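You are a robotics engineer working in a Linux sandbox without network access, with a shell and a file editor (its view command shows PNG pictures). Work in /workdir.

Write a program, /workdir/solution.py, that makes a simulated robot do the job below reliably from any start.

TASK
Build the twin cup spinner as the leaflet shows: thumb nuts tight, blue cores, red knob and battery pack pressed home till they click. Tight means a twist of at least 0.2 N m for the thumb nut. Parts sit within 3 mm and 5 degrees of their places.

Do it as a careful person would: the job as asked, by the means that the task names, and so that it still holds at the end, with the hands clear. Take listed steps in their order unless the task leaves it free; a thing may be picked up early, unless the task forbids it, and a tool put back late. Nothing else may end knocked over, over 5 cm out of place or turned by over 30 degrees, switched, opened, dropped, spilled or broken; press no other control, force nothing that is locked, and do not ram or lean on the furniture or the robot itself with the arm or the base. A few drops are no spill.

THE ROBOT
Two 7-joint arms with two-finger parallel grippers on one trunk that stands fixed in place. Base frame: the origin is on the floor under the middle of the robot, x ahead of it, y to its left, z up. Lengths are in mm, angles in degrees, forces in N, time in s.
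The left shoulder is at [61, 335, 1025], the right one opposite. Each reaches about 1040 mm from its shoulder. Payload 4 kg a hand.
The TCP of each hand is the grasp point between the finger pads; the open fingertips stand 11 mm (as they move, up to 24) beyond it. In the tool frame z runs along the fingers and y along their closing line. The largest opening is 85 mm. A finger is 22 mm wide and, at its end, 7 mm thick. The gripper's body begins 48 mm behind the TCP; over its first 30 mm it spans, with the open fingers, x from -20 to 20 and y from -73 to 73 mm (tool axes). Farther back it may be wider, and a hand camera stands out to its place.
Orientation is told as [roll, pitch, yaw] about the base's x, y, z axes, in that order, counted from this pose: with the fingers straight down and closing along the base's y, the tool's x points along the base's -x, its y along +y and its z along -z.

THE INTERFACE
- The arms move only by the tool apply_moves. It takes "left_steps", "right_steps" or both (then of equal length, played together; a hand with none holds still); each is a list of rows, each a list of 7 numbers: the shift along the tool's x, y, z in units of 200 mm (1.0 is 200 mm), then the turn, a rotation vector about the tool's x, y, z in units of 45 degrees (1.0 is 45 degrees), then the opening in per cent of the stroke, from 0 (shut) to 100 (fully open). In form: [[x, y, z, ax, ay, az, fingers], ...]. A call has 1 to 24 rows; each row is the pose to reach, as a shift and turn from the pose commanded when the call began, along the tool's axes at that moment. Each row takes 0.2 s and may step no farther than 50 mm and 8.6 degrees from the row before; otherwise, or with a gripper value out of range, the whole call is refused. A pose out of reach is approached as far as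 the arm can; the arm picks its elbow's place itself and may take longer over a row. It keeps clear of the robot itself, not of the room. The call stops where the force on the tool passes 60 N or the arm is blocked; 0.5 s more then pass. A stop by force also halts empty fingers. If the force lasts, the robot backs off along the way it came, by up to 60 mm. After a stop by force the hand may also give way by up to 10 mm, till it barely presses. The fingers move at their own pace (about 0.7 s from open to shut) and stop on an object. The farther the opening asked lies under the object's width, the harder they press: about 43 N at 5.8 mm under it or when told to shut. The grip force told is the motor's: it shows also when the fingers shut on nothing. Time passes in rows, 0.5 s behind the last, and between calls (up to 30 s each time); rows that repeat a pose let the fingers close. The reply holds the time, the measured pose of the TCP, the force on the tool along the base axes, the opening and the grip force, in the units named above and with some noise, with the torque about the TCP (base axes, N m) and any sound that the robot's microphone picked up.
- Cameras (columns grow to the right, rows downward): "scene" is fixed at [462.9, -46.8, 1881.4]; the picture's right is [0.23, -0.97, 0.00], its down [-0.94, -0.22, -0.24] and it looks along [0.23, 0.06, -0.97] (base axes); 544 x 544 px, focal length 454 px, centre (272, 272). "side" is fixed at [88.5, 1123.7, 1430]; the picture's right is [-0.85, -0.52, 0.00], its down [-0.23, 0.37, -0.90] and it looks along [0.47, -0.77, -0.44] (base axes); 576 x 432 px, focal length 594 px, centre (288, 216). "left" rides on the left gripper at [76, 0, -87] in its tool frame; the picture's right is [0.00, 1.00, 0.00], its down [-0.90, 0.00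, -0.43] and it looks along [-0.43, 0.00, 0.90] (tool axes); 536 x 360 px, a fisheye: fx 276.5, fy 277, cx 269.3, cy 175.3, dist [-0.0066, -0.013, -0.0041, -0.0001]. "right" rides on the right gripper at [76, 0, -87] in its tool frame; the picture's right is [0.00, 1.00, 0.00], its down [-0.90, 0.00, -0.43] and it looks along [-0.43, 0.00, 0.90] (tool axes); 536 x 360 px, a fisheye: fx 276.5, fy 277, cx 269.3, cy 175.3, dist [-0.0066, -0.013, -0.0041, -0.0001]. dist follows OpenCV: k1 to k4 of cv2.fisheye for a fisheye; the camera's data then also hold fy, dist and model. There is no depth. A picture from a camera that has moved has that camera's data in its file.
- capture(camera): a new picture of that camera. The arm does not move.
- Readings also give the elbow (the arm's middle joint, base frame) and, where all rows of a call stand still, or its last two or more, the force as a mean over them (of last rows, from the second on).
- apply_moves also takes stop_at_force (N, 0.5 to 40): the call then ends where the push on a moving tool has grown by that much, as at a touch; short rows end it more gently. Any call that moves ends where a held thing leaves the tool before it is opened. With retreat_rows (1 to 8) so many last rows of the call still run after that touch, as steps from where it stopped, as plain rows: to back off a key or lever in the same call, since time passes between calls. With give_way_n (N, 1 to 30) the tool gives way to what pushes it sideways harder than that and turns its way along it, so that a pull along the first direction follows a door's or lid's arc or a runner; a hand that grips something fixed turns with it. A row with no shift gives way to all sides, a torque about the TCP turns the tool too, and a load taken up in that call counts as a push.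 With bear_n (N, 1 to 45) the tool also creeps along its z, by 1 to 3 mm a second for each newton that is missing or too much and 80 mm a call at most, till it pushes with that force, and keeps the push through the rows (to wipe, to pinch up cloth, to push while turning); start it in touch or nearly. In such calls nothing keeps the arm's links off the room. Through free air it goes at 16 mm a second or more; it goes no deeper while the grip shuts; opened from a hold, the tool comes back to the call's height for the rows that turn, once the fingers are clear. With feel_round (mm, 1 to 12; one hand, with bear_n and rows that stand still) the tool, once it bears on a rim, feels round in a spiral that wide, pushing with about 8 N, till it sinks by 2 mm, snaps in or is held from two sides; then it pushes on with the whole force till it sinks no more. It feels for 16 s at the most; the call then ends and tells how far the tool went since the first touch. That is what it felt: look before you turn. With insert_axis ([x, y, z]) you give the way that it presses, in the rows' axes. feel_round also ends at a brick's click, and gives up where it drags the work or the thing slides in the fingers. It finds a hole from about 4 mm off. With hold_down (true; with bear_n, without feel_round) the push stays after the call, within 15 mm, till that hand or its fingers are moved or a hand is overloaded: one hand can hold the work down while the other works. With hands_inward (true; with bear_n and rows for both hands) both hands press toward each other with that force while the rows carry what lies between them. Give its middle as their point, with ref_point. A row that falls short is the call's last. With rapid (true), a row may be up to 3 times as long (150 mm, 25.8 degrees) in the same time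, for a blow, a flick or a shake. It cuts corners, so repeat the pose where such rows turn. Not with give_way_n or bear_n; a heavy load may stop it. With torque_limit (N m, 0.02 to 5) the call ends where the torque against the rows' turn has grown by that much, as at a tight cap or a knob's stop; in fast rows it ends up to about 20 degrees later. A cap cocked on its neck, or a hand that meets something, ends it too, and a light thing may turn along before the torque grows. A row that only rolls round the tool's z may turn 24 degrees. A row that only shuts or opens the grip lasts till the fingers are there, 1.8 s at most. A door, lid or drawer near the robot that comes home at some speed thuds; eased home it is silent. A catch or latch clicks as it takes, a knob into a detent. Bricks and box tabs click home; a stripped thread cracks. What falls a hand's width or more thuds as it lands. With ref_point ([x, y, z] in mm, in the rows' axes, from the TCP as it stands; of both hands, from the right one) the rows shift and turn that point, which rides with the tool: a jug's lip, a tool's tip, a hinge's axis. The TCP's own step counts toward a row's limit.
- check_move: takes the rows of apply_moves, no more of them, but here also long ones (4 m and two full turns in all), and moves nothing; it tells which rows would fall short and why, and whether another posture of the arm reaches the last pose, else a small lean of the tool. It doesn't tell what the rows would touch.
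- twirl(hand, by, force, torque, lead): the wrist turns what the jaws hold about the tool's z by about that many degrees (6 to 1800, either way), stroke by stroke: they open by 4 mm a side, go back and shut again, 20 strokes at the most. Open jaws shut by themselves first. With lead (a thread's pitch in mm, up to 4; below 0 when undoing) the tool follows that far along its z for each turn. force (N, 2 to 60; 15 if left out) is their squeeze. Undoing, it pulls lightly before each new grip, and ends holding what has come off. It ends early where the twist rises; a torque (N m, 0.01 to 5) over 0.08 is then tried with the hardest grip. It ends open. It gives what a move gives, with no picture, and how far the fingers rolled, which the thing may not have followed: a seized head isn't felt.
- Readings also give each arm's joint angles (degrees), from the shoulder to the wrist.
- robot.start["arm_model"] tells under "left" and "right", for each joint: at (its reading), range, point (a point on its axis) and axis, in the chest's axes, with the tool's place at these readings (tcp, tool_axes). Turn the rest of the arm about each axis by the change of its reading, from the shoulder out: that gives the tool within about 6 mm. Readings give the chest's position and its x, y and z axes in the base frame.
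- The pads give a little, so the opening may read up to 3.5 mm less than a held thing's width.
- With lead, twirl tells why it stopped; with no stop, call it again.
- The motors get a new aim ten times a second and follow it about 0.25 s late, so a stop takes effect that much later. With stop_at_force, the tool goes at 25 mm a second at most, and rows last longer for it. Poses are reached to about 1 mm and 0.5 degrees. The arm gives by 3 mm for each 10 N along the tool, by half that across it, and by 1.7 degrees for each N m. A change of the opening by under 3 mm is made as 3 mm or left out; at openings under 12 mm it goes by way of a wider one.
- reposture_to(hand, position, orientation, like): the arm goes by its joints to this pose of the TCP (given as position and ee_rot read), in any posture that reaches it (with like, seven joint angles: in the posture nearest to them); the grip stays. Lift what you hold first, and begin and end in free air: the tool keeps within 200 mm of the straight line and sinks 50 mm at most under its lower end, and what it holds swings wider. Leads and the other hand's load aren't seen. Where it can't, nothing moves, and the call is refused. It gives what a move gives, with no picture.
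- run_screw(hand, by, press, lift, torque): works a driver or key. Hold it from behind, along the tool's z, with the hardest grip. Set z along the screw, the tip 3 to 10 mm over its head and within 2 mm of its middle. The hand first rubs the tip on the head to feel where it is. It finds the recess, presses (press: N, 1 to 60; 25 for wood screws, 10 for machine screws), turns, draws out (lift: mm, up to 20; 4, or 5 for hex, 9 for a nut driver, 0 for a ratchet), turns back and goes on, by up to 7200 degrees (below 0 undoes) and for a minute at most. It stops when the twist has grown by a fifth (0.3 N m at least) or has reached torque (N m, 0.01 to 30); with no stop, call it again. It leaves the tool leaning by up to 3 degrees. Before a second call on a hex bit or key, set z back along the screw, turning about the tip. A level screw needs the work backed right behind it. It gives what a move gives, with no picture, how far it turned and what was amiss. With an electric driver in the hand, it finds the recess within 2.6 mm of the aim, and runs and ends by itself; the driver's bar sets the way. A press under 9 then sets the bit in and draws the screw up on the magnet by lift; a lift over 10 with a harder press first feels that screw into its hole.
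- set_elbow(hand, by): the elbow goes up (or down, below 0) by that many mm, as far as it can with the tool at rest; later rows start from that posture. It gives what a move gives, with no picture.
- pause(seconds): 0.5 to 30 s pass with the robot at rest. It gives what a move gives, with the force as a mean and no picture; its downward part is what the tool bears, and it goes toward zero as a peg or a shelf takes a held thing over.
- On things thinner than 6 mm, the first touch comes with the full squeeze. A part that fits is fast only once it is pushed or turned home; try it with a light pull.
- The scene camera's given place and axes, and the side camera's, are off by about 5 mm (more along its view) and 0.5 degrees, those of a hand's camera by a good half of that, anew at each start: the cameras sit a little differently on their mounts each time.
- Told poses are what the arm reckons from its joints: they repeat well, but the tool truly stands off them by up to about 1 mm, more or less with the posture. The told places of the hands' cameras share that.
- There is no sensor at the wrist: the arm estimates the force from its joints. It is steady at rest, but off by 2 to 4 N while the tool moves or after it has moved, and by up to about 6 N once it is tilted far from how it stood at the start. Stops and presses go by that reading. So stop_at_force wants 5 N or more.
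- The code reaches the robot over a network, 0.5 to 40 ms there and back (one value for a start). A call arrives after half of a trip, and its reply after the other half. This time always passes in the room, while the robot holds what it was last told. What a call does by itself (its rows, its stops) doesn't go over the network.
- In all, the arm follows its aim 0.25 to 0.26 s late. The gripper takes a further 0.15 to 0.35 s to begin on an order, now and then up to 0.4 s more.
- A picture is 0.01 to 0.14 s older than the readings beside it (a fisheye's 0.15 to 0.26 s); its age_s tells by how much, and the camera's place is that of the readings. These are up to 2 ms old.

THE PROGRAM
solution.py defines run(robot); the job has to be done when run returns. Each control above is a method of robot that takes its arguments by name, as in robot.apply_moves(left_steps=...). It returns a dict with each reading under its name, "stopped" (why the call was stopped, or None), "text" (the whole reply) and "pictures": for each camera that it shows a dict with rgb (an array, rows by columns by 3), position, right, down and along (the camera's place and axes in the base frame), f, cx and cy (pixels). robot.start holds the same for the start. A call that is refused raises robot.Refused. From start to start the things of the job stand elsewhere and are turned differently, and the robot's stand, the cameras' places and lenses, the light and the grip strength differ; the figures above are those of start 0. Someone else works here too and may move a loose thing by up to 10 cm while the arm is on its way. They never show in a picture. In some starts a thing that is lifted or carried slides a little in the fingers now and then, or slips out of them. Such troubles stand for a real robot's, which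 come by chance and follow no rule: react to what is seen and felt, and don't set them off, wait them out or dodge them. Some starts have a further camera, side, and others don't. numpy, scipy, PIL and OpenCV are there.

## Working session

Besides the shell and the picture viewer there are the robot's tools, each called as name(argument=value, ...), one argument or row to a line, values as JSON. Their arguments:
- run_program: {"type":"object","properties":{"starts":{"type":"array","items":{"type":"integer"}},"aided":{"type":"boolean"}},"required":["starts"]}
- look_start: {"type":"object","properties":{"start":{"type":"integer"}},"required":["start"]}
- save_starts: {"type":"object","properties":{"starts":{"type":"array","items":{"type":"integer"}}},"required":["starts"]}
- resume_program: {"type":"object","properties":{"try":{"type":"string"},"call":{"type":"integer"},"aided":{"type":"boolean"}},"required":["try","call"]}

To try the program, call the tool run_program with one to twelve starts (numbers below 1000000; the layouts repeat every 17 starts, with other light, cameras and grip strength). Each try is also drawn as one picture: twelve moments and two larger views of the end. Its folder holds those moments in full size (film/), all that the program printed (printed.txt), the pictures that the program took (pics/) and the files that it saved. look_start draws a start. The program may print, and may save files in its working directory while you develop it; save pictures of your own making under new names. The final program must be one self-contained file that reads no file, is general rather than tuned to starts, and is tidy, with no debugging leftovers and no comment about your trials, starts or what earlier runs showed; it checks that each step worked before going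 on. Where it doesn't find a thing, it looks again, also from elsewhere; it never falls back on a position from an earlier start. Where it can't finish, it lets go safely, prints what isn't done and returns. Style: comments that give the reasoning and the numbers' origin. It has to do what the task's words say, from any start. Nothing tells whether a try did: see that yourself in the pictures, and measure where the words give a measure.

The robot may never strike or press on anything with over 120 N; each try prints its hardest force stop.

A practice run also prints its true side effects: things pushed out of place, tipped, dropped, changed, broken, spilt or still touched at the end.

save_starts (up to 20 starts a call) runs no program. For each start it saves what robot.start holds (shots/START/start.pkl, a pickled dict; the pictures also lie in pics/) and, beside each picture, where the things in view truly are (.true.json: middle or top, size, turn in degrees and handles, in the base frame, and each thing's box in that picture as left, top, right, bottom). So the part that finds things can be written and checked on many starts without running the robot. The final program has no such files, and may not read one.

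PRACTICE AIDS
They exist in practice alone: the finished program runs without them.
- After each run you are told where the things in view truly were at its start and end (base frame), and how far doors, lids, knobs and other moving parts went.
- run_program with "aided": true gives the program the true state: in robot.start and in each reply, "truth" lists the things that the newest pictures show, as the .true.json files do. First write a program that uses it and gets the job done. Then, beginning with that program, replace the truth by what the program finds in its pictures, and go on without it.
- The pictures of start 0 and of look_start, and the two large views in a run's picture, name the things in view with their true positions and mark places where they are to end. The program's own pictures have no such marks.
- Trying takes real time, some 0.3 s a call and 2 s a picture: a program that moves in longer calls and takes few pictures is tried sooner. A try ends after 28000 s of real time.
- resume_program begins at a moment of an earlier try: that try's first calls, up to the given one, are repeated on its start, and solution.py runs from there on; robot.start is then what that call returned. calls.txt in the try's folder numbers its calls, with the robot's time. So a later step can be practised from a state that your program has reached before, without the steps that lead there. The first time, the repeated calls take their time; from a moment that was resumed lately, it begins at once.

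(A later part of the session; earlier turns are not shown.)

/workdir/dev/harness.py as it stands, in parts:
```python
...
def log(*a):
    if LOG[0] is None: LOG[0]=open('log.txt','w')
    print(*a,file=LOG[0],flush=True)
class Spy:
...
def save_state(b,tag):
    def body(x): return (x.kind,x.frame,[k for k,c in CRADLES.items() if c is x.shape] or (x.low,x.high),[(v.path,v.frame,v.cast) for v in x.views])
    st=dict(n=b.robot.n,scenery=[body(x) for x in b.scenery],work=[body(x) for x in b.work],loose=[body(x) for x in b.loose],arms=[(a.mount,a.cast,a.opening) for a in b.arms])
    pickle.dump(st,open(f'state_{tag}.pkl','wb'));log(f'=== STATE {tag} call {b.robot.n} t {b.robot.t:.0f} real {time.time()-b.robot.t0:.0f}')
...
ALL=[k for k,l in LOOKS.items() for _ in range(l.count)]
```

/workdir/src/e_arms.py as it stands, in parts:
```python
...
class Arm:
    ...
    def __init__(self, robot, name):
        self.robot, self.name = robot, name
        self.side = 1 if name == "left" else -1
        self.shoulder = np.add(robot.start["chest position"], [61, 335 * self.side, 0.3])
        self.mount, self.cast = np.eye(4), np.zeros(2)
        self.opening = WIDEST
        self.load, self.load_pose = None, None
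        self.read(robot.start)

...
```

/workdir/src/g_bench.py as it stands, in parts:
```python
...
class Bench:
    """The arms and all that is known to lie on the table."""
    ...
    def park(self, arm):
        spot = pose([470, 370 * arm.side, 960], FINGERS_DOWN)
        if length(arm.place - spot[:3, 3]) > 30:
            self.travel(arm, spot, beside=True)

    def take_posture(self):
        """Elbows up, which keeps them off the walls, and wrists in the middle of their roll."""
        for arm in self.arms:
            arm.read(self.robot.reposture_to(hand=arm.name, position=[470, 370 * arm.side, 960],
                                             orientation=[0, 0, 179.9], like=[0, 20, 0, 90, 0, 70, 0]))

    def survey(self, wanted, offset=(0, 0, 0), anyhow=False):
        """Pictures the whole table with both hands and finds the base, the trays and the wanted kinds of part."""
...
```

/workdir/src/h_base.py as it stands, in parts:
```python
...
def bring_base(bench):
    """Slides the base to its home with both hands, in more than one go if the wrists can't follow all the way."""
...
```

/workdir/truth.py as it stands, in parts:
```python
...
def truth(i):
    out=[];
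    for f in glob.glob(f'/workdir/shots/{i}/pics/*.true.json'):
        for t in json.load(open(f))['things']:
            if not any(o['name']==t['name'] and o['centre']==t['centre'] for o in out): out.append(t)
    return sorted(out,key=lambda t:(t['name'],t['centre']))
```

```bash
cd /workdir && cat src/g_bench.py src/h_base.py; cat dev/harness.py dev/survey.py build.py t5.py t3.py off.py all.sh
```

```text
# ---------------------------------------------------------------- the bench: what lies where, and getting about

# The hand camera is set at 25 degrees to the fingers, so with this lean it looks straight down.
LOOKING_DOWN = tool_axes(0, -25 * Y)
SURVEY = {"left": (450, 270, 90), "right": (-400, -225, -50)}


class Bench:
    """The arms and all that is known to lie on the table."""

    def __init__(self, robot):
        self.robot = robot
        self.arms = self.left, self.right = Arm(robot, "left"), Arm(robot, "right")
        self.scenery, self.loose = [], []
        self.work = []  # the plate, its fittings and the parts fitted so far
        self.calibrated = False

    @property
    def known(self):
        return self.scenery + self.work + self.loose

    def others(self, *parts):
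        return [body for body in self.known if body not in parts]

    @property
    def base(self):
        return self.work[0].frame

    def set_base(self, frame):
        """Sets the work flat on the table at the frame's place and bearing."""
        change = pose([*frame[:2, 3], TABLE_TOP + PLATE_THICKNESS], yaw=bearing(frame[:3, 0])) @ inverse(self.base)
        for body in self.work:
            body.frame = change @ body.frame

    def ceiling(self):
        """The height above which the way is free: 14 mm over the guard, the tallest part, or whatever is taller."""
        held = [arm.load for arm in self.arms]
        return 14 + max([TABLE_TOP + 113] + [highest(body) for body in self.work + self.loose if body not in held])

    def raised(self, arm, frame):
        """The tool pose, lifted as far as it takes to bring the hand and its load above the ceiling."""
        low = lowest(Body("hand", hand_shape(round(min(arm.width, arm.opening)), True), frame))
        if arm.load:
            low = min(low, lowest(arm.load.at(frame @ arm.load_pose)))
        return shifted(frame, Z * max(self.ceiling() - low, 0))

    def rise(self, arm):
        if self.raised(arm, arm.frame)[2, 3] > arm.place[2] + 2:
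            arm.move(self.raised(arm, arm.frame), pace=25)

    def travel(self, arm, goal, beside=False):
        """Goes to the ceiling over the goal. The other arm makes way first, unless this one is to work beside it."""
        if not beside:
            self.park(self.left if arm is self.right else self.right)
        self.rise(arm)
        poses = [self.raised(arm, frame) for frame in arm.way(self.raised(arm, goal))]
        drive({arm: poses + poses[-1:]})

    def park(self, arm):
        spot = pose([470, 370 * arm.side, 960], FINGERS_DOWN)
        if length(arm.place - spot[:3, 3]) > 30:
            self.travel(arm, spot, beside=True)

    def take_posture(self):
        """Elbows up, which keeps them off the walls, and wrists in the middle of their roll."""
        for arm in self.arms:
            arm.read(self.robot.reposture_to(hand=arm.name, position=[470, 370 * arm.side, 960],
                                             orientation=[0, 0, 179.9], like=[0, 20, 0, 90, 0, 70, 0]))

    def survey(self, wanted, offset=(0, 0, 0), anyhow=False):
        """Pictures the whole table with both hands and finds the base, the trays and the wanted kinds of part."""
        cameras = []
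        for arm in self.arms:
            arm.opening, sideways = WIDEST, SURVEY[arm.name]
            cameras.append([])
            for x, y in [(710, y) for y in sideways] + [(560, y) for y in sideways[::-1]]:
                self.travel(arm, pose(np.add([x, y, 920], offset), LOOKING_DOWN))
                cameras[-1].append(arm.look())
            arm.cast = np.median(np.vstack([view.table_hues() for view in cameras[-1]]), axis=0) - TABLE_TINT
            for view in cameras[-1]:
                view.cast = arm.cast
            if not self.calibrated:
                seat_on_pads(cameras[-1])
        views = sum(cameras, [])
        table = find_table(views)
        trays = find_boards("tray", 2, views, table)
        (plate, fittings), proof = find_base(views, table)
        if proof < 0.4:
            raise Trouble("the base is not to be seen")
        self.work = self.work or [plate, fittings]
        self.set_base(plate.frame)
        mounts = calibrate(cameras, [self.work] + [[tray] for tray in trays], [table] + trays + self.work)
        if not self.calibrated:
            self.left.mount, self.right.mount = mounts
            self.calibrated = True
        # A wall may stand at the table's end, which is some 345 mm from a tray's middle.
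        walls = [Body("wall", blocks(([0, 0, 0], [1200, 500 * side, 2000])),
                      pose([0, side * (max(side * tray.place[1] for tray in trays) + 335), 0])) for side in (-1, 1)]
        self.scenery = [table] + trays + walls + [body for body in self.scenery if body.kind == "cradle"]
        self.loose = []
        for kind in LOOKS:
            for _ in range(wanted.count(kind)):
                part = find(kind, views, self.known)
                if anyhow and (part is None or support(part, facing(views, part, self.known), self.known) < 0.7):
                    part = find(kind, views, self.known, anyhow=True) or part
                if part:
                    part.views = facing(views, part, self.known)
                    self.loose.append(part)
                    self.note_cradle(part)

    def note_cradle(self, part):
        above = lowest(part) - ground(part.centre[None], self.known)[0]
        if part.kind in CRADLES and abs(above - LOOKS[part.kind].cradle) < 3:
            self.scenery = [body for body in self.scenery if body.kind != "cradle" or body.gap(part.skin) > 1]
            self.scenery.append(Body("cradle", CRADLES[part.kind], part.frame))

    def review(self, part, views):
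        """Fits a loose part to fresh close views. Older ones help to tell how it lies."""
        others = self.others(part)
        seen = settle(part, views + part.views[:2], others) if len(views) == 1 else part.at(part.frame)
        lean = 0 if is_level(seen) else 2
        refine([seen], views, others, [4, 4, 0.3, lean, lean, 3], [[4, 4, 0, 0, 0, 1]])
        if support(seen, views[-1:], others) < 0.5:
            raise Trouble(f"the {part.kind} is not where it was seen")
        part.frame = seen.frame

    def sight_work(self, view, extras=()):
        """Fits the work to a view, and with it the bodies in extras, each by its own freedom.

        The work's height and tilt are left a little free to take up the arm's own error in this posture.
        """
        self.set_base(self.base)
        whole = Freedom([5, 5, 0.8, 0.12, 0.12, 2], self.work, [self.base] * len(self.work))
        pairs = [(view, body) for body in self.work]
        search(pairs, whole, [5, 5, 0, 0, 0, 1.5], self.known)
        fit(pairs, [whole], self.known, (3, 2))
        fit(pairs + [(view, thing) for extra in extras for thing, _ in extra.members if thing not in self.work],
            [whole, *extras], self.known, (2, 1.5))
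        hits = np.concatenate([edge_hits(body, [view], self.known) for body in self.work])
        if hits.sum() / (len(hits) + 8) < 0.42:
            raise Trouble("the base is not where it was seen")

    def sight_load(self, arm, view):
        """Fits the held part to a view. It can slide and swing between the pads, and hardly move across them."""
        part, pads = arm.load, arm.frame @ pose(Z * (tip_reach(arm.width) - 10))
        slip = Freedom([3, 0.3, 3, 0.5, 4, 0.7], [part], [pads])
        search([(view, part)], slip, [4, 0, 4, 0, 5, 0], self.known)
        fit([(view, part)], [slip], self.known)
        if support(part, [view], self.known) < 0.45:
            part.frame = arm.frame @ arm.load_pose
            raise Trouble(f"the {part.kind} is not seen in the hand")
        arm.load_pose = inverse(arm.frame) @ part.frame

    def close_in(self, arm, goal):
        """The last stretch to a grip, slowly and ready to stop."""
        arm.feel(arm.way(goal, pace=6), stop_at_force=10)
        if length(arm.place - goal[:3, 3]) > 3.5:
            raise Trouble("the fingers met something on their way in")
        if arm.reply["stopped"]:
            arm.move(backed(arm.frame, 1.5))

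    def take(self, part, plan):
        """Picks the part up. Returns False if it lies so much otherwise than thought that it needs a new plan."""
        arm, thought = plan.arm, part.at(part.frame)
        arm.opening = WIDEST
        self.travel(arm, backed(part.frame @ plan.grip, STANDOFF))
        views = [arm.look()]
        self.review(part, views)
        part.frame = nearest_twin(part.kind, part.frame, thought.frame)
        if length(part.centre - thought.centre) > 5 or length(turn_vector(inverse(part.frame) @ thought.frame)) > 8:
            part.views = views + part.views[:1]
            return False
        arm.opening = plan.take_opening
        arm.move(backed(part.frame @ plan.grip, STANDOFF), pace=BRISK, rest=1)
        self.review(part, views + [arm.look()])
        self.close_in(arm, part.frame @ plan.grip)
        arm.grip(0)
        if not plan.width - 4 < arm.width < plan.width + 2:
            raise Trouble(f"the fingers closed on {arm.width:.0f} mm, which is not the {part.kind}")
        arm.load, arm.load_pose, arm.load_origin = part, inverse(plan.grip), part.frame
        arm.move(shifted(arm.frame, 15 * Z), pace=5)
        return True

    def let_go(self, arm, opening):
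        """Opens the fingers a little and draws them out along their length."""
        arm.load = None
        arm.grip(opening)
        arm.move(backed(arm.frame, STANDOFF), pace=10)

    def set_down(self, arm, goal, opening):
        """Stands the held part down at goal, by touch."""
        part = arm.load
        self.travel(arm, goal @ inverse(arm.load_pose))
        self.sight_load(arm, arm.look())
        tool = nearest_twin(part.kind, goal, part.frame) @ inverse(arm.load_pose)
        arm.move(shifted(tool, 25 * Z), pace=BRISK)
        arm.feel(arm.way(shifted(tool, 4 * Z), pace=6) + [shifted(tool, z * Z) for z in spread(-3, 3, 1)[::-1]],
                 stop_at_force=6)
        self.let_go(arm, opening)
        part.frame, part.views = lowered(part, self.known).frame if LOOKS[part.kind].cradle == 0 else part.frame, []


def is_level(body):
    return np.abs(body.frame[2, :3]).max() > 0.9999


def nearest_twin(kind, frame, like):
    """Among the poses that a part can't tell from frame, the one turned least from like."""
    if kind in ROUND:
        old, new = like[:3, ROUND[kind]], frame[:3, ROUND[kind]]
        return pose(frame[:3, 3], turn(unit(np.cross(old, new)) * angle_between(old, new)) @ like[:3, :3])
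    return min(twins(kind, frame), key=lambda twin: length(turn_vector(inverse(twin) @ like)))


# ---------------------------------------------------------------- drawing the base within reach

def surroundings(bench):
    return np.vstack([body.skin for body in bench.scenery + bench.loose if body.kind not in ("table", "wall")])


def home_of_base(bench):
    """Where both arms can stand upright over the work: at the table's edge, its motor end toward the right tray."""
    x, points = bench.scenery[0].place[0] + 102, surroundings(bench)
    spots = [pose([x, y, TABLE_TOP + PLATE_THICKNESS], yaw=-90) for y in spread(-160, 200, 3)]
    return max(spots, key=lambda spot: bench.work[0].at(spot).gap(points, 20) - 0.05 * abs(spot[1, 3] - 15))


def base_path(bench, goal):
    """Poses from the base's place to goal. It slides, on a curve if need be, and is lifted only over what is in the way."""
    start, points = bench.base, surroundings(bench)
    shift, yaw = goal[:3, 3] - start[:3, 3], wrapped(bearing(goal[:3, 0]) - bearing(start[:3, 0]))
    shares = spread(0, 1, 1 / (3 + max(length(shift) / 8, abs(yaw) / 3)))
    shares = (shares + (1 - np.cos(np.pi * shares)) / 2) / 2
    least, options = min(3, *(bench.work[0].at(end).gap(points) - 0.5 for end in (start, goal))), []
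    for lift, bow in itertools.product((0, 13, 28, 45), (0, 15, -15, 30, -30, 50, -50)):
        path = [pose(start[:3, 3] + shift * t + Y * bow * np.sin(np.pi * t) + Z * lift,
                     yaw=bearing(start[:3, 0]) + yaw * t) for t in shares]
        heights = spread(-lift, 0, 3)[:-1]
        path = [shifted(path[0], z * Z) for z in heights] + path + [shifted(path[-1], z * Z) for z in heights[::-1]]
        options.append((min(bench.work[0].at(frame).gap(points, 4) for frame in path), path))
        if options[-1][0] >= least:
            break
    return max(options, key=lambda option: option[0])[1]


def plan_base_grips(bench, path):
    """A grip for each hand, on two studs across the base or on their nuts, that lasts along the path."""
    samples = np.array(path[::4] + path[-1:])
    room, options = Room(bench.known), {}
    for arm, x, y in itertools.product(bench.arms, BLOCK_X, (-STUD_Y, STUD_Y)):
        nuts = [body for body in bench.work if body.kind == "nut" and length(carry(bench.base, [x, y, BAR_TOP]) - body.place) < 9]
        frames, widths, costs = grips("nut" if nuts else "stud")
        frames = pose([x, y, BAR_TOP if nuts else 0]) @ frames
        keep = frames[:, 2, 2] < -0.7
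        frames, costs = frames[keep], costs[keep] + arm.effort(samples[:, None] @ frames[keep]).max(0)
        for end in (path[0], path[-1]):
            costs += 0.2 * arm.effort(pose(70 * Z) @ end @ frames, 7)
        clear = Room([body for body in room.bodies if body not in nuts and body.kind != "base"])
        options[arm, x, y] = list(itertools.islice(
            ((costs[n], frames[n], widths[0]) for n in np.argsort(costs)[:150:3]
             if np.isfinite(costs[n]) and clear.around(bench.base @ frames[n], widths[0] + 20) > 1.5), 14))
    pairs = [(left[0] + right[0], left, right)
             for x, y in itertools.product(BLOCK_X, (-STUD_Y, STUD_Y))
             for left in options[bench.left, x, y] for right in options[bench.right, sum(BLOCK_X) - x, -y]]
    for _, (_, left, left_width), (_, right, right_width) in sorted(pairs, key=lambda pair: pair[0]):
        apart = backed(samples @ left, HAND)[:, 1, 3] - backed(samples @ right, HAND)[:, 1, 3]
        hands = [Body("hand", hand_shape(45, True), frame) for frame in (left, right)]
        if apart.min() > 130 and hands[0].gap(hands[1].skin, 40) > 35:
            return {bench.left: (left, left_width), bench.right: (right, right_width)}
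    return None


def bring_base(bench):
    """Slides the base to its home with both hands, in more than one go if the wrists can't follow all the way."""
    for _ in range(5):
        home = home_of_base(bench)
        off = inverse(home) @ bench.base
        if abs(off[0, 3]) < 12 and abs(off[1, 3]) < 7 and abs(bearing(off[:3, 0])) < 4:
            return
        whole = base_path(bench, home)
        for share in (1, 0.7, 0.45, 0.25):
            stop = whole[int(share * (len(whole) - 1))]
            path = whole if share == 1 else base_path(bench, shifted(stop, Z * (home[2, 3] - stop[2, 3])))
            holds = plan_base_grips(bench, path)
            if holds:
                break
        else:
            raise Trouble("the hands can't get hold of the base")
        for arm, (grip, width) in holds.items():
            arm.opening = WIDEST
            bench.travel(arm, backed(bench.base @ grip, STANDOFF), beside=arm is bench.right)
            bench.sight_work(arm.look())
            arm.opening = width + 20
            arm.move(backed(bench.base @ grip, STANDOFF), pace=BRISK)
            bench.close_in(arm, bench.base @ grip)
        for arm in holds:
            arm.opening = 0
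        drive({arm: [arm.frame] for arm in holds})
        if any(abs(arm.width + 1 - width) > 3.5 for arm, (_, width) in holds.items()):
            raise Trouble("a hand missed the base")
        drive({arm: [frame @ inverse(path[0]) @ arm.frame for frame in path] for arm in holds})
        bench.set_base(path[-1] @ inverse(path[0]) @ bench.base)
        for arm, (_, width) in holds.items():
            arm.opening = width + 20
        drive({arm: [arm.frame] for arm in holds})
        drive({arm: arm.way(backed(arm.frame, STANDOFF), pace=10) for arm in holds})
        for arm in holds:
            bench.rise(arm)
            arm.opening = WIDEST
        bench.travel(bench.left, pose(home[:3, 3] + [-30, 0, 165], LOOKING_DOWN))
        bench.sight_work(bench.left.look())
    raise Trouble("the base won't come to its place")
import pickle,time,os,traceback
np.set_printoptions(precision=2,suppress=True,linewidth=220)
LOG=[None]
def log(*a):
    if LOG[0] is None: LOG[0]=open('log.txt','w')
    print(*a,file=LOG[0],flush=True)
class Spy:
    def __init__(s,r): s.r=r;s.start=r.start;s.Refused=r.Refused;s.n=0;s.t=0;s.t0=time.time()
    def __getattr__(s,name):
        def call(**k):
            try: o=getattr(s.r,name)(**k)
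            except s.Refused as e: log('REFUSED',name,e);raise
            s.n+=1;s.t=o.get('time',s.t)
            if name=='capture': return o
            hs=[h for h in ('left','right') if h+'_steps' in k or k.get('hand')==h]
            opt={a:b for a,b in k.items() if not a.endswith('_steps')}
            for h in hs:
                if h+'_position' in o: log(f'  #{s.n} t{s.t:.0f} {name if name!="apply_moves" else len(k[h+"_steps"])} {h[0]}',opt or '',o[h+'_position'],o[h+'_ee_rot'],'F',o[h+'_wrist_force'],'w',o[h+'_gripper_width'],'q',[round(x) for x in o[h+'_joint angles']],o['stopped'] or '')
            extra=[l for l in o['text'].split('\n') if l and l.split(':')[0] not in o or l.startswith('sound')]
            extra+=[f'{a}: {b}' for a,b in o.items() if a not in s.start and a not in ('pictures',)]
            if extra: log('     >>',extra)
            return o
        return call
NV=[0]
_look=Arm.look
def look(s):
    pic=s.robot.capture(camera=s.name)['pictures'][s.name];NV[0]+=1
    v=View(pic,s.mount,s.hand(),s.cast);v.n=NV[0]
    J=globals().get('JOB')
    pickle.dump((pic,s.frame[:3,3],s.frame[:3,:3],s.width,dict(arm=s.name,mount=s.mount,cast=s.cast,known=[(b.kind,b.frame) for b in J.known] if J else [])),open('v%03d.pkl'%NV[0],'wb'))
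    log('  view',NV[0],s.name)
    return v
Arm.look=look
_look2=Arm.look
def look2(s):
    v=_look2(s);v.path=os.path.abspath('v%03d.pkl'%NV[0]);return v
Arm.look=look2
def pf(f): return '%s y%.1f t%.1f'%(f[:3,3],bearing(f[:3,0]),angle_between(f[:3,2],Z))
def save_state(b,tag):
    def body(x): return (x.kind,x.frame,[k for k,c in CRADLES.items() if c is x.shape] or (x.low,x.high),[(v.path,v.frame,v.cast) for v in x.views])
    st=dict(n=b.robot.n,scenery=[body(x) for x in b.scenery],work=[body(x) for x in b.work],loose=[body(x) for x in b.loose],arms=[(a.mount,a.cast,a.opening) for a in b.arms])
    pickle.dump(st,open(f'state_{tag}.pkl','wb'));log(f'=== STATE {tag} call {b.robot.n} t {b.robot.t:.0f} real {time.time()-b.robot.t0:.0f}')
def load_state(b,path):
    st=pickle.load(open(path,'rb'));cache={}
    def view(p,f,c):
        if p not in cache:
            pic,pp,R,w,_=pickle.load(open(p,'rb'));v=View(pic,hand=Body('hand',hand_shape(round(w)),pose(pp,R)),cast=c);v.frame=f;v.path=p;cache[p]=v
        return cache[p]
    def body(k,f,sh,vs):
        x=Body(k,SHAPES[k] if k in SHAPES else CRADLES[sh[0]] if k=='cradle' else blocks(sh),f);x.views=[view(*v) for v in vs];return x
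    b.scenery,b.work,b.loose=([body(*x) for x in st[k]] for k in ('scenery','work','loose'));b.calibrated=True
    for a,(m,c,o) in zip(b.arms,st['arms']): a.mount,a.cast,a.opening=m,c,o
    b.robot.n=st['n']
def wrap(cls,name,before=None,after=None):
    f=getattr(cls,name) if cls else globals()[name]
    def g(*a,**k):
        pre=before(*a,**k) if before else None;t=time.process_time()
        try: r=f(*a,**k)
        except Trouble as e: log('TROUBLE in',name,e);raise
        if after: after(pre,r,time.process_time()-t,*a,**k)
        return r
    if cls: setattr(cls,name,g)
    else: globals()[name]=g
def dif(a,b): d=inverse(a)@b;return '%s %s'%(d[:3,3],turn_vector(d))
def sup(bs,v,b):
    h=np.concatenate([edge_hits(x,[v],b.known) for x in bs]);return '%.2f/%d'%(h.sum()/(len(h)+8),len(h))
wrap(Bench,'review',lambda b,p,v:p.frame,lambda pre,r,t,b,p,v:log('review',p.kind,pf(p.frame),'moved',dif(pre,p.frame),sup([p],v[-1],b),'%.1fs'%t))
wrap(Bench,'sight_work',lambda b,v,*a:b.base,lambda pre,r,t,b,v,*a:log('work',pf(b.base),'moved',dif(pre,b.base),sup(b.work,v,b),'%.1fs'%t))
wrap(Bench,'sight_load',lambda b,a,v:a.load_pose,lambda pre,r,t,b,a,v:log('load',a.load.kind,'moved (tool axes)',a.load_pose[:3,3]-pre[:3,3],turn_vector(a.load_pose@inverse(pre)),sup([a.load],v,b),'%.1fs'%t))
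wrap(Bench,'survey',None,lambda pre,r,t,b,*a,**k:log('survey %.0fs base'%t,pf(b.base),*['\n   %s %s'%(p.kind,pf(p.frame)) for p in b.loose]))
def show_plan(pre,p,t,part,*a,**k):
    if p is None: log('plan',part.kind,'NONE %.1fs'%t);return
    f=lambda g:'lean %.0f roll %.0f far %.0f'%(length(lean_and_roll(g)[0]),lean_and_roll(g)[1],p.arm.posture(g)[0])
    log('plan',part.kind,p.arm.name,'cost %.1f w %.1f open %.0f/%.0f'%(p.cost,p.width,p.take_opening,p.release_opening),'at',carry(p.grip,Z*tip_reach(p.width)),'|',f(part.frame@p.grip),'|',f(p.goal@p.grip),'%.1fs'%t)
wrap(None,'plan_carry',None,show_plan)
wrap(None,'base_path',None,lambda pre,r,t,b,g:log('base path',len(r),'lift',max(f[2,3] for f in r)-756.3,'to',pf(r[-1]),'%.1fs'%t))
wrap(None,'plan_base_grips',None,lambda pre,r,t,b,path:log('base grips',r and [(a.name,g[:3,3],[(round(length(lean_and_roll(e@g)[0])),round(lean_and_roll(e@g)[1]),round(float(a.posture(e@g)[0]))) for e in (path[0],path[-1])]) for a,(g,w) in r.items()],'%.1fs'%t))
ALL=[k for k,l in LOOKS.items() for _ in range(l.count)]
def run(robot):
    robot=Spy(robot);A=[Arm(robot,'left'),Arm(robot,'right')]
    print(os.getcwd(),os.path.exists('/workdir/NOTES.md'))
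    for a in A:
        a.read(robot.reposture_to(hand=a.name,position=[520,330*a.side,940],orientation=[0,0,179.9],like=[0,20,0,90,0,70,0]))
    for a,ys in zip(A,((450,270,90),(-400,-225,-50))):
        for x,y in [(710,y) for y in ys]+[(555,y) for y in ys[::-1]]:
            g=pose([x,y,920],tool_axes(0,-25*Y));a.move(g,rest=1);a.look()
            log('   miss',g[:3,3]-a.place,turn_vector(g@inverse(a.frame)),np.array(a.posture(a.frame)))
        a.move(pose([480,360*a.side,950],tool_axes(0)))
    print(robot.t,time.time()-robot.t0)
# python3 build.py            -> final solution.py
# python3 build.py dev/x.py   -> sources + dev harness + that script (defines run)
import glob,sys
src=''.join(open(f).read() for f in sorted(glob.glob('/workdir/src/[a-z]_*.py')))
if len(sys.argv)>1:
    src+='\n\n'+open('/workdir/dev/harness.py').read()+'\nARGS=%r\n'%sys.argv[2:]+open(sys.argv[1]).read()
compile(src,'solution.py','exec');open('/workdir/solution.py','w').write(src);print(len(src.splitlines()),'lines')
# offline planning on the surveyed layouts
from t3 import *
import types
exec(open('dev/harness.py').read())
def log(*a): print(*a,flush=True)
def bench(k):
    r=types.SimpleNamespace(start=pickle.load(open(f'shots/{k}/start.pkl','rb')));b=Bench(r)
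    B=[Body(a,SHAPES.get(a) or blocks(([0,-900,-40],[700,900,0])),f) for a,f in pickle.load(open(f'v/found{k}.pkl','rb'))]
    trays=B[3:5];b.work=B[1:3];b.loose=B[5:]
    b.scenery=B[:1]+trays+[Body("wall", blocks(([0, 0, 0], [1200, 500 * side, 2000])),pose([0, side * (max(side * tray.place[1] for tray in trays) + 335), 0])) for side in (-1, 1)]
    for p in b.loose: b.note_cradle(p)
    for a in b.arms: a.frame=pose([470,370*a.side,960],FINGERS_DOWN)
    return b
if __name__=='__main__':
  for k in map(int,sys.argv[1:]):
    b=bench(k);h=home_of_base(b);print(k,pf(b.base),'gap %.0f'%b.work[0].at(h).gap(surroundings(b)),end=' ');plan_base_grips(b,base_path(b,h))
from off import *
from truth import truth
import sys,time
def rundir(k): return glob.glob(f'/workdir/runs/00[89]_start{k}')[0] if k<13 else f'/workdir/runs/010_start{k}'
def survey(k):
    V=[[load(f'{rundir(k)}/v{n:03d}') for n in ns] for ns in (range(1,7),range(7,13))]
    for vs in V:
        cast=np.median(np.vstack([v.table_hues() for v in vs]),axis=0)-TABLE_TINT
        m=Freedom([2.5,2.5,2.5,.3,.3,.3],vs,[v.frame for v in vs]);pp=[(v,Body('fingers',pad_edges(85.1),v.hand.frame)) for v in vs]
        search(pp,m,[7,7,6,0,0,0],[]);fit(pp,[m],[])
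        for v in vs: v.cast=cast
    vs=V[0]+V[1];table=find_table(vs);work,s=find_base(vs,table);trays=find_boards('tray',2,vs,table)
    known=[table]+work+trays
    M=calibrate(V,[work]+[[t] for t in trays],known)
    pickle.dump(([(v.frame,v.cast) for v in vs],[(b.kind,b.frame) for b in known],M),open(f'v/cal{k}.pkl','wb'))
    return vs,known,s,M
def cached(k):
    vs=[load(f'{rundir(k)}/v{n:03d}') for n in range(1,13)];a,b,M=pickle.load(open(f'/workdir/v/cal{k}.pkl','rb'))
    for v,(f,c) in zip(vs,a): v.frame,v.cast=f,c
    return vs,[Body(k,SHAPES.get(k) or blocks(([0,-900,-40],[700,900,0])),f) for k,f in b]
if __name__=='__main__':
  for k in map(int,sys.argv[1:]):
    t=time.time();vs,known,s,M=survey(k);T=[x for x in truth(k) if 'base' in x['name']][0]
    print(k,'front',known[0].place[0],'base err',known[1].place[:2]-T['centre'][:2],round(wrapped(bearing(known[1].frame[:3,0])-T['yaw']),1),'%.2f'%s,[(*b.place[:2].round().tolist(),round(bearing(b.frame[:3,0])),round(support(b,facing(vs,b,most=6),known),2).item()) for b in known[3:]],'%.0fs'%(time.time()-t))
# offline helpers on top of the real sources
import glob,pickle
for f in sorted(glob.glob('/workdir/src/[a-y]_*.py')): exec(compile(open(f).read(),f,'exec'))
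np.set_printoptions(precision=2,suppress=True,linewidth=200)
def load(f):
    c,p,R,*w=pickle.load(open(glob.glob(f+'*.pkl')[0],'rb'));w=w[0] if w else 85
    v=View(c,hand=Body('hand',hand_shape(round(w)),pose(p,R)) if c.get('model')=='fisheye' else None);v.raw=c['rgb'];return v
def draw(view,bodies,others=None,s=3,box=None,gam=0.8):
    im=(255*(np.clip(view.rgb if not hasattr(view,'raw') else view.raw,0,255)[:,:,::-1]/255.)**gam).astype(np.uint8)
    im=cv2.resize(im,None,fx=s,fy=s,interpolation=cv2.INTER_CUBIC)
    for b in bodies:
        if not len(b.shape.edges): continue
        o=Outline(view,b,bodies if others is None else others,2)
        if not len(o.points): continue
        off,w=o.match(1.5)
        for p,f,q in zip(o.pixels,off,w):
            cv2.circle(im,tuple(int(x) for x in (p+.5)*s*4),3,(0,255,0) if abs(f)<.7 and q>.4 else (0,0,255),-1,cv2.LINE_AA,2)
    if box is not None: im=im[max(0,int(box[1]*s)):int(box[3]*s),max(0,int(box[0]*s)):int(box[2]*s)]
    return im
def tile(ims,cols,dst='/workdir/v/a.png'):
    h=max(i.shape[0] for i in ims);w=max(i.shape[1] for i in ims)
    ims=[np.pad(i,((0,h-i.shape[0]),(0,w-i.shape[1]),(0,0))) for i in ims]
    while len(ims)%cols: ims.append(ims[0]*0)
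    cv2.imwrite(dst,np.vstack([np.hstack(ims[i:i+cols]) for i in range(0,len(ims),cols)]))
export OMP_NUM_THREADS=1 OPENBLAS_NUM_THREADS=1
python3 $1 0 1 2 3 4 5 6 7 8 > v/o1.txt 2>&1 & python3 $1 9 10 11 12 13 14 15 16 > v/o2.txt 2>&1; wait; cat v/o1.txt v/o2.txt
```

View /workdir/start0/pics/000_scene.png

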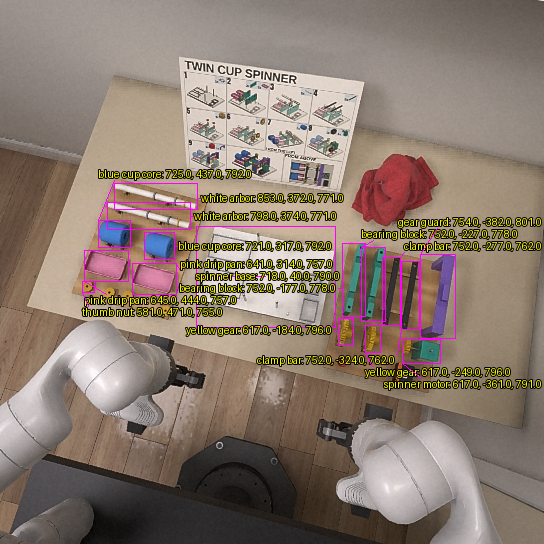

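```bash
cd /workdir && cat truth.py sheet.py && python3 -c "
from truth import truth
for t in truth(0): print(t)
"; ls runs runs/008_start0; ls v
```

```text
import json,glob
def truth(i):
    out=[];
    for f in glob.glob(f'/workdir/shots/{i}/pics/*.true.json'):
        for t in json.load(open(f))['things']:
            if not any(o['name']==t['name'] and o['centre']==t['centre'] for o in out): out.append(t)
    return sorted(out,key=lambda t:(t['name'],t['centre']))
import sys,cv2,numpy as np
def sheet(files,dst,cols=2,s=1.5,box=None):
    ims=[]
    for f in files:
        im=cv2.imread(f)
        if box: im=im[box[1]:box[3],box[0]:box[2]]
        im=cv2.resize(im,None,fx=s,fy=s,interpolation=cv2.INTER_CUBIC)
        cv2.putText(im,f.split('/')[-1],(5,18),0,0.6,(0,255,255),2);ims.append(im)
    h=max(i.shape[0] for i in ims);w=max(i.shape[1] for i in ims)
    ims=[np.pad(i,((0,h-i.shape[0]),(0,w-i.shape[1]),(0,0))) for i in ims]
    while len(ims)%cols: ims.append(ims[0]*0)
    cv2.imwrite(dst,np.vstack([np.hstack(ims[i:i+cols]) for i in range(0,len(ims),cols)]))
if __name__=='__main__':
    a=sys.argv;sheet(a[4:],a[1],int(a[2]),float(a[3]))
{'name': 'bearing block', 'centre': [752.0, -227.0, 778.0], 'size': [14.0, 176.0, 61.0], 'yaw': -90.0, 'tilt': 0, 'foot_top_z': [748.0, 808.0], 'box': [314, 172, 374, 206]}
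{'name': 'bearing block', 'centre': [752.0, -177.0, 778.0], 'size': [14.0, 176.0, 61.0], 'yaw': -90.0, 'tilt': 0, 'foot_top_z': [748.0, 808.0], 'box': [305, 178, 366, 214]}
{'name': 'blue cup core', 'centre': [721.0, 317.0, 792.0], 'size': [56.0, 56.0, 60.0], 'yaw': 112.0, 'tilt': 90, 'foot_top_z': [764.0, 820.0], 'box': [216, 260, 253, 296]}
{'name': 'blue cup core', 'centre': [725.0, 437.0, 792.0], 'size': [56.0, 56.0, 60.0], 'yaw': 114.0, 'tilt': 90, 'foot_top_z': [764.0, 820.0], 'box': [173, 287, 215, 327]}
{'name': 'clamp bar', 'centre': [752.0, -324.0, 762.0], 'size': [14.0, 176.0, 8.0], 'yaw': -90.0, 'tilt': 0, 'foot_top_z': [758.0, 766.0], 'box': [330, 175, 381, 189]}
{'name': 'clamp bar', 'centre': [752.0, -277.0, 762.0], 'size': [14.0, 176.0, 8.0], 'yaw': -90.0, 'tilt': 0, 'foot_top_z': [758.0, 766.0]}
{'name': 'gear guard', 'centre': [754.0, -382.0, 801.0], 'size': [26.0, 192.0, 106.0], 'yaw': -90.0, 'tilt': 0, 'foot_top_z': [748.0, 854.0], 'box': [336, 145, 399, 183]}
{'name': 'pink drip pan', 'centre': [641.0, 314.0, 757.0], 'size': [100.0, 56.0, 18.0], 'yaw': -92.0, 'tilt': 0, 'foot_top_z': [748.0, 766.0], 'box': [243, 285, 292, 323]}
{'name': 'pink drip pan', 'centre': [645.0, 444.0, 757.0], 'size': [100.0, 56.0, 18.0], 'yaw': -92.0, 'tilt': 0, 'foot_top_z': [748.0, 766.0], 'box': [198, 317, 254, 361]}
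{'name': 'spinner base', 'centre': [718.0, 40.0, 790.0], 'size': [320.0, 200.0, 101.0], 'yaw': -89.0, 'tilt': 0, 'foot_top_z': [740.0, 840.0], 'box': [232, 193, 370, 286]}
{'name': 'spinner motor', 'centre': [617.0, -361.0, 791.0], 'size': [74.0, 42.0, 86.0], 'yaw': -90.0, 'tilt': 0, 'foot_top_z': [748.0, 834.0], 'box': [398, 162, 421, 194]}
{'name': 'thumb nut', 'centre': [581.0, 471.0, 755.0], 'size': [26.0, 26.0, 14.0], 'yaw': -92.0, 'tilt': 0, 'foot_top_z': [748.0, 762.0], 'box': [239, 351, 255, 366]}
{'name': 'white arbor', 'centre': [798.0, 374.0, 771.0], 'size': [24.0, 24.0, 223.0], 'yaw': -111.0, 'tilt': 90, 'foot_top_z': [759.0, 783.0], 'box': [143, 262, 224, 320]}
{'name': 'white arbor', 'centre': [853.0, 372.0, 771.0], 'size': [24.0, 24.0, 223.0], 'yaw': -111.0, 'tilt': 90, 'foot_top_z': [759.0, 783.0], 'box': [123, 255, 205, 310]}
{'name': 'yellow gear', 'centre': [617.0, -249.0, 796.0], 'size': [62.0, 62.0, 24.0], 'yaw': 92.0, 'tilt': 90, 'foot_top_z': [765.0, 827.0], 'box': [380, 180, 404, 203]}
{'name': 'yellow gear', 'centre': [617.0, -184.0, 796.0], 'size': [62.0, 62.0, 24.0], 'yaw': 92.0, 'tilt': 90, 'foot_top_z': [765.0, 827.0], 'box': [370, 188, 394, 212]}
runs:
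002_start2
003_start0
004_start0
005_start0
006_start0
007_start0
007_start1
007_start2
007_start3
007_start4
007_start5
007_start6
007_start7
007_start8
008_start0
009_start1
009_start10
009_start11
009_start12
009_start2
009_start3
009_start4
009_start5
009_start6
009_start7
009_start8
009_start9
010_start13
010_start14
010_start15
010_start16

runs/008_start0:
calls.txt
film
film.png
log.txt
pics
printed.txt
solution.py
v001.pkl
v002.pkl
v003.pkl
v004.pkl
v005.pkl
v006.pkl
v007.pkl
v008.pkl
v009.pkl
v010.pkl
v011.pkl
v012.pkl
a.png
b.png
c.png
cal0.pkl
cal1.pkl
cal10.pkl
cal11.pkl
cal12.pkl
cal13.pkl
cal14.pkl
cal15.pkl
cal16.pkl
cal2.pkl
cal3.pkl
cal4.pkl
cal5.pkl
cal6.pkl
cal7.pkl
cal8.pkl
cal9.pkl
found0.pkl
found1.pkl
found10.pkl
found11.pkl
found12.pkl
found13.pkl
found14.pkl
found15.pkl
found16.pkl
found2.pkl
found3.pkl
found4.pkl
found5.pkl
found6.pkl
found7.pkl
found8.pkl
found9.pkl
o1.txt
o2.txt
```

```bash
cd /workdir && sed -i 's/self.load, self.load_pose = None, None/self.load, self.load_pose, self.load_origin = None, None, None/' src/e_arms.py && cat > dev/base.py <<'E'
def run(robot):
    global JOB
    b=JOB=Bench(Spy(robot))
    try:
        b.take_posture();b.survey(ALL);save_state(b,'survey')
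        bring_base(b);save_state(b,'base')
        for a in b.arms: b.park(a)
    except Exception: log(traceback.format_exc());print(traceback.format_exc())
E
python3 build.py dev/base.py
```

```text
1668 lines
```

run_program(
  starts=[0],
)

```text
start 0: the program ran to its end; ended at 99 s after 46 calls; force stops 0; side effects: none; picture: runs/011_start0/film.png
truly, at the start (base frame, mm): spinner base middle [718.0, 40.0, 790.0], turned -89.0 degrees; pink drip pan middle [645.0, 444.0, 757.0], turned -92.0 degrees; bearing block middle [752.0, -177.0, 778.0], turned -90.0 degrees; clamp bar middle [752.0, -277.0, 762.0], turned -90.0 degrees; white arbor middle [798.0, 374.0, 771.0], turned -111.0 degrees; yellow gear middle [617.0, -184.0, 796.0], turned 92.0 degrees; pink drip pan middle [641.0, 314.0, 757.0], turned -92.0 degrees; bearing block middle [752.0, -227.0, 778.0], turned -90.0 degrees; clamp bar middle [752.0, -324.0, 762.0], turned -90.0 degrees; white arbor middle [853.0, 372.0, 771.0], turned -111.0 degrees; yellow gear middle [617.0, -249.0, 796.0], turned 92.0 degrees; spinner motor middle [617.0, -361.0, 791.0], turned -90.0 degrees; gear guard middle [754.0, -382.0, 801.0], turned -90.0 degrees; blue cup core middle [725.0, 437.0, 792.0], turned 114.0 degrees; blue cup core middle [721.0, 317.0, 792.0], turned 112.0 degrees; thumb nut middle [581.0, 471.0, 755.0], turned -92.0 degrees
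truly, at the end (base frame, mm): spinner base middle [601.0, 29.0, 790.0], turned -91.0 degrees; pink drip pan middle [645.0, 444.0, 757.0], turned -92.0 degrees; bearing block middle [752.0, -177.0, 778.0], turned -90.0 degrees; clamp bar middle [752.0, -277.0, 762.0], turned -90.0 degrees; white arbor middle [798.0, 374.0, 771.0], turned -111.0 degrees; yellow gear middle [617.0, -184.0, 796.0], turned 92.0 degrees; pink drip pan middle [641.0, 314.0, 757.0], turned -92.0 degrees; bearing block middle [752.0, -227.0, 778.0], turned -90.0 degrees; clamp bar middle [752.0, -324.0, 762.0], turned -90.0 degrees; white arbor middle [853.0, 372.0, 771.0], turned -111.0 degrees; yellow gear middle [617.0, -249.0, 796.0], turned 92.0 degrees; spinner motor middle [617.0, -361.0, 791.0], turned -90.0 degrees; gear guard middle [754.0, -382.0, 801.0], turned -90.0 degrees; blue cup core middle [725.0, 437.0, 792.0], turned 114.0 degrees; blue cup core middle [721.0, 317.0, 792.0], turned 112.0 degrees; thumb nut middle [581.0, 471.0, 755.0], turned -92.0 degrees
```

```bash
cd /workdir && cat runs/011_start0/log.txt; cat runs/011_start0/printed.txt
```

```text
  #1 t8 reposture_to l {'hand': 'left', 'position': [470, 370, 960], 'orientation': [0, 0, 179.9], 'like': [0, 20, 0, 90, 0, 70, 0]} [470.2, 370.1, 960.1] [0.2, -0.1, 179.6] F [0.9, -0.1, 0.5] w 85.1 q [-8, 19, -3, 100, 1, 61, 5] 
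  #2 t15 reposture_to r {'hand': 'right', 'position': [470, -370, 960], 'orientation': [0, 0, 179.9], 'like': [0, 20, 0, 90, 0, 70, 0]} [470.5, -370.0, 960.0] [-0.1, -0.1, -179.9] F [-0.9, -0.3, -0.5] w 85.1 q [-10, 19, -6, 100, 2, 61, 4] 
  #3 t18 7 l  [709.9, 451.6, 920.9] [-0.1, 25.1, -179.5] F [-0.5, 0.5, -0.4] w 85.1 q [-16, 38, -6, 81, -2, 36, 14] 
     >> ["left joints allow a turn about the tool's z of: [200.0, -230.0]"]
  view 1 left
  #5 t19 6 l  [708.5, 269.7, 918.8] [0.0, 25.1, 179.7] F [0.6, 0.6, 0.7] w 85.1 q [8, 37, 2, 84, 2, 34, -7] 
     >> ["left joints allow a turn about the tool's z of: [220.0, -210.0]"]
  view 2 left
  #7 t21 5 l  [710.4, 89.5, 920.1] [-0.2, 24.9, 179.9] F [0.5, 0.3, 0.5] w 85.1 q [30, 43, 10, 72, 5, 43, -27] 
     >> ["left joints allow a turn about the tool's z of: [230.0, -190.0]"]
  view 3 left
  #9 t23 5 l  [560.2, 90.1, 920.3] [-0.1, 25.0, 179.9] F [-0.8, 0.4, -0.8] w 85.1 q [44, 28, 16, 101, 11, 30, -39] 
     >> ["left joints allow a turn about the tool's z of: [260.0, -200.0]"]
  view 4 left
  #11 t24 5 l  [559.2, 270.7, 920.0] [0.2, 25.0, -179.9] F [-0.1, 0.9, 1.6] w 85.1 q [13, 20, 5, 114, 4, 21, -12] 
     >> ["left joints allow a turn about the tool's z of: [240.0, -230.0]"]
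  view 5 left
  #13 t26 5 l  [559.4, 449.6, 919.3] [0.1, 24.9, -179.9] F [0.2, 0.4, 0.0] w 85.1 q [-27, 23, -11, 111, -7, 23, 23] 
     >> ["left joints allow a turn about the tool's z of: [220.0, -250.0]"]
  view 6 left
  #15 t28 5 l  [469.6, 370.2, 959.6] [-0.2, 0.3, -179.9] F [0.2, 1.1, 0.4] w 85.1 q [-9, 19, -5, 100, 2, 60, 4] 
     >> ["left joints allow a turn about the tool's z of: [240.0, -250.0]"]
  #16 t30 7 r  [709.9, -400.6, 920.4] [0.1, 25.0, 179.7] F [0.0, -2.0, 0.2] w 85.1 q [-11, 37, -6, 84, 1, 34, 6] 
     >> ["right joints allow a turn about the tool's z of: [220.0, -210.0]"]
  view 7 right
  #18 t32 5 r  [709.4, -225.1, 919.7] [0.0, 25.1, -179.9] F [0.6, -1.2, -0.3] w 85.1 q [13, 38, 3, 83, 5, 35, -14] 
     >> ["right joints allow a turn about the tool's z of: [210.0, -230.0]"]
  view 8 right
  #20 t33 5 r  [709.6, -49.7, 920.0] [0.0, 25.1, -179.9] F [-0.9, -1.6, -0.3] w 85.1 q [32, 45, 9, 68, 7, 45, -32] 
     >> ["right joints allow a turn about the tool's z of: [180.0, -230.0]"]
  view 9 right
  #22 t35 5 r  [559.6, -50.8, 920.9] [-0.1, 25.1, 180.0] F [0.2, -2.0, 0.4] w 85.1 q [47, 30, 14, 97, 13, 33, -45] 
     >> ["right joints allow a turn about the tool's z of: [190.0, -260.0]"]
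  view 10 right
  #24 t36 5 r  [559.8, -224.0, 920.2] [-0.1, 25.0, 180.0] F [1.4, -1.1, 0.3] w 85.1 q [22, 22, 8, 112, 9, 23, -22] 
     >> ["right joints allow a turn about the tool's z of: [220.0, -250.0]"]
  view 11 right
  #26 t38 5 r  [559.8, -401.2, 919.8] [-0.1, 25.0, 180.0] F [0.7, -1.6, 0.5] w 85.1 q [-18, 21, -9, 113, -3, 22, 13] 
     >> ["right joints allow a turn about the tool's z of: [240.0, -230.0]"]
  view 12 right
survey 38s base [719.17  39.54 756.3 ] y-88.9 t0.0 
   core [720.77 286.66 791.28] y-91.6 t0.0 
   core [724.44 406.82 791.4 ] y-91.7 t0.0 
   pan [641.51 314.1  748.11] y88.6 t0.0 
   pan [645.58 443.8  748.05] y-91.7 t0.0 
   guard [ 755.01 -382.49  748.39] y89.9 t0.0 
   block [ 753.1  -177.16  748.11] y90.0 t0.0 
   block [ 753.11 -227.21  748.19] y-90.0 t0.0 
   motor [ 617.89 -377.47  748.1 ] y-89.9 t0.0 
   arbor [798.68 373.94 771.08] y-91.8 t0.0 
   arbor [853.81 372.06 771.05] y-91.8 t0.0 
   gear [ 618.1  -237.23  795.72] y-90.1 t0.0 
   gear [ 617.99 -172.24  795.64] y-90.2 t0.0 
   bar [ 753.15 -277.27  758.03] y90.0 t0.0 
   bar [ 753.2  -324.36  758.23] y-90.1 t0.0 
   battery [ 555.06 -360.38  765.01] y0.2 t90.0 
   knob [ 552.19 -194.75  748.14] y159.5 t0.0 
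   nut [568.9  260.39 748.03] y-116.9 t0.0 
   nut [581.27 471.36 747.9 ] y-85.7 t0.0 
   nut [582.1  363.86 748.07] y41.4 t0.0 
   nut [579.46 410.94 748.02] y-15.3 t0.0
=== STATE survey call 27 t 38 real 98
base path 20 lift 5.926040103076957e-08 to [598.   29.  756.3] y-90.0 t0.0 0.0s
base grips [('left', array([-34.53, -78.64,  85.5 ]), [(10, 11, 605), (10, 10, 508)]), ('right', array([48.39, 71.96, 84.8 ]), [(20, 41, 709), (20, 40, 593)])] 0.5s
  #28 t70 5 r  [470.4, -369.2, 961.1] [0.4, 0.0, 179.9] F [-1.5, -0.7, -0.2] w 85.1 q [-9, 19, -5, 100, 2, 61, 3] 
     >> ["right joints allow a turn about the tool's z of: [250.0, -240.0]"]
  #29 t72 9 l  [634.2, 70.3, 880.0] [0.1, 9.7, -168.8] F [0.5, 2.9, 0.0] w 85.1 q [27, 46, 0, 69, 7, 58, -42] 
     >> ["left joints allow a turn about the tool's z of: [250.0, -170.0]"]
  view 13 left
work [718.58  40.07 756.33] y-88.9 t0.1 moved [-0.55 -0.58  0.03] [ 0.02  0.07 -0.03] 0.81/837 0.1s
  #31 t74 1 l  [633.4, 72.4, 876.3] [0.1, 10.2, -168.8] F [0.1, 3.0, 0.5] w 25.8 q [27, 46, 0, 70, 7, 56, -42] 
     >> ["left joints allow a turn about the tool's z of: [250.0, -170.0]"]
  #32 t76 6 l {'stop_at_force': 10} [638.7, 72.8, 841.8] [-0.3, 10.1, -169.2] F [1.0, 2.3, 0.4] w 25.8 q [27, 49, 0, 71, 8, 53, -42] 
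     >> ["left joints allow a turn about the tool's z of: [250.0, -170.0]"]
  #33 t79 12 r  [782.6, -15.0, 880.6] [-0.5, 19.9, -139.2] F [0.5, -2.3, -0.3] w 85.1 q [17, 65, -15, 33, 7, 64, 18] 
     >> ["right joints allow a turn about the tool's z of: [200.0, -170.0]"]
  view 14 right
work [719.57  39.73 757.19] y-88.9 t0.0 moved [0.36 0.99 0.86] [ 0.   -0.03 -0.04] 0.80/708 0.1s
  #35 t80 1 r  [783.3, -14.9, 875.5] [0.3, 20.1, -139.0] F [0.7, -1.4, -0.1] w 25.5 q [17, 64, -14, 34, 8, 63, 17] 
     >> ["right joints allow a turn about the tool's z of: [210.0, -170.0]"]
  #36 t82 6 r {'stop_at_force': 10} [791.8, -7.8, 841.2] [-0.1, 20.1, -138.7] F [-0.4, -2.9, 0.6] w 25.5 q [18, 68, -14, 32, 7, 62, 18] 
     >> ["right joints allow a turn about the tool's z of: [200.0, -160.0]"]
  #37 t83 1 l  [638.8, 72.5, 842.3] [-0.2, 10.2, -169.2] F [0.0, 0.0, 0.2] w 5.7 q [27, 49, 0, 71, 8, 53, -42] 
  #37 t83 1 r  [791.8, -7.4, 841.8] [-0.1, 20.2, -138.6] F [-1.4, -0.6, 0.9] w 5.7 q [18, 68, -14, 32, 7, 62, 18] 
     >> ['left_mean force: [0.12, 0.46, 0.62]', 'right_mean force: [-1.06, -1.43, 0.87]', "left joints allow a turn about the tool's z of: [250.0, -170.0]", "right joints allow a turn about the tool's z of: [200.0, -160.0]"]
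  #38 t88 20 l  [522.7, 64.8, 842.3] [-0.2, 10.1, -169.9] F [7.1, 2.1, -0.4] w 5.7 q [34, 38, 1, 94, 10, 42, -51] 
  #38 t88 20 r  [672.9, -20.3, 841.8] [0.0, 20.5, -140.2] F [3.6, -1.7, 0.7] w 5.7 q [18, 50, -13, 74, 8, 38, 10] 
     >> ["left joints allow a turn about the tool's z of: [270.0, -180.0]", "right joints allow a turn about the tool's z of: [230.0, -200.0]"]
  #39 t90 1 l  [522.6, 64.9, 842.2] [-0.2, 10.1, -169.9] F [1.4, 1.8, -0.5] w 25.8 q [34, 38, 1, 94, 10, 42, -51] 
  #39 t90 1 r  [670.4, -19.1, 841.9] [-0.2, 20.0, -139.8] F [0.0, -2.2, -0.7] w 25.8 q [17, 50, -14, 73, 8, 39, 10] 
     >> ['left_mean force: [1.37, 1.77, -0.39]', 'right_mean force: [1.38, -1.97, -0.58]', "left joints allow a turn about the tool's z of: [270.0, -180.0]", "right joints allow a turn about the tool's z of: [230.0, -200.0]"]
  #40 t91 4 l  [512.2, 62.3, 877.2] [-0.2, 10.1, -170.4] F [-0.9, 1.1, -2.4] w 25.8 q [35, 34, 0, 93, 10, 46, -51] 
  #40 t91 4 r  [660.7, -26.9, 874.2] [-0.2, 20.0, -139.8] F [1.4, -2.3, -0.9] w 25.8 q [17, 46, -14, 74, 7, 41, 11] 
     >> ["left joints allow a turn about the tool's z of: [270.0, -180.0]", "right joints allow a turn about the tool's z of: [230.0, -200.0]"]
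  #41 t92 1 l  [512.9, 62.8, 892.7] [-0.2, 10.1, -170.4] F [0.4, 0.4, -0.5] w 25.8 q [35, 33, 0, 92, 10, 48, -50] 
     >> ["left joints allow a turn about the tool's z of: [270.0, -180.0]"]
  #42 t92 1 r  [660.6, -27.0, 894.2] [-0.2, 20.0, -139.8] F [-0.1, -1.3, -0.7] w 25.8 q [16, 45, -14, 73, 7, 44, 11] 
     >> ["right joints allow a turn about the tool's z of: [220.0, -200.0]"]
  #43 t95 10 r  [468.9, -370.1, 959.5] [0.1, 0.2, 179.9] F [-0.1, -0.9, -0.5] w 85.1 q [-8, 19, -3, 100, 1, 60, 4] 
     >> ["right joints allow a turn about the tool's z of: [250.0, -240.0]"]
  #44 t96 4 l  [567.9, 29.4, 921.6] [0.0, 24.9, -179.9] F [2.2, 1.1, 1.2] w 85.1 q [42, 32, 5, 93, 21, 37, -52] 
     >> ["left joints allow a turn about the tool's z of: [260.0, -190.0]"]
  view 15 left
work [601.6   30.17 756.04] y-90.9 t0.0 moved [-1.    3.19 -0.26] [ 0.01  0.04 -0.82] 0.82/912 0.1s
=== STATE base call 45 t 96 real 160
  #46 t99 9 l  [469.6, 369.2, 960.6] [-0.2, 0.1, 180.0] F [0.9, 1.3, -0.4] w 85.1 q [-7, 19, -2, 100, 1, 61, 5] 
     >> ["left joints allow a turn about the tool's z of: [240.0, -250.0]"]
```

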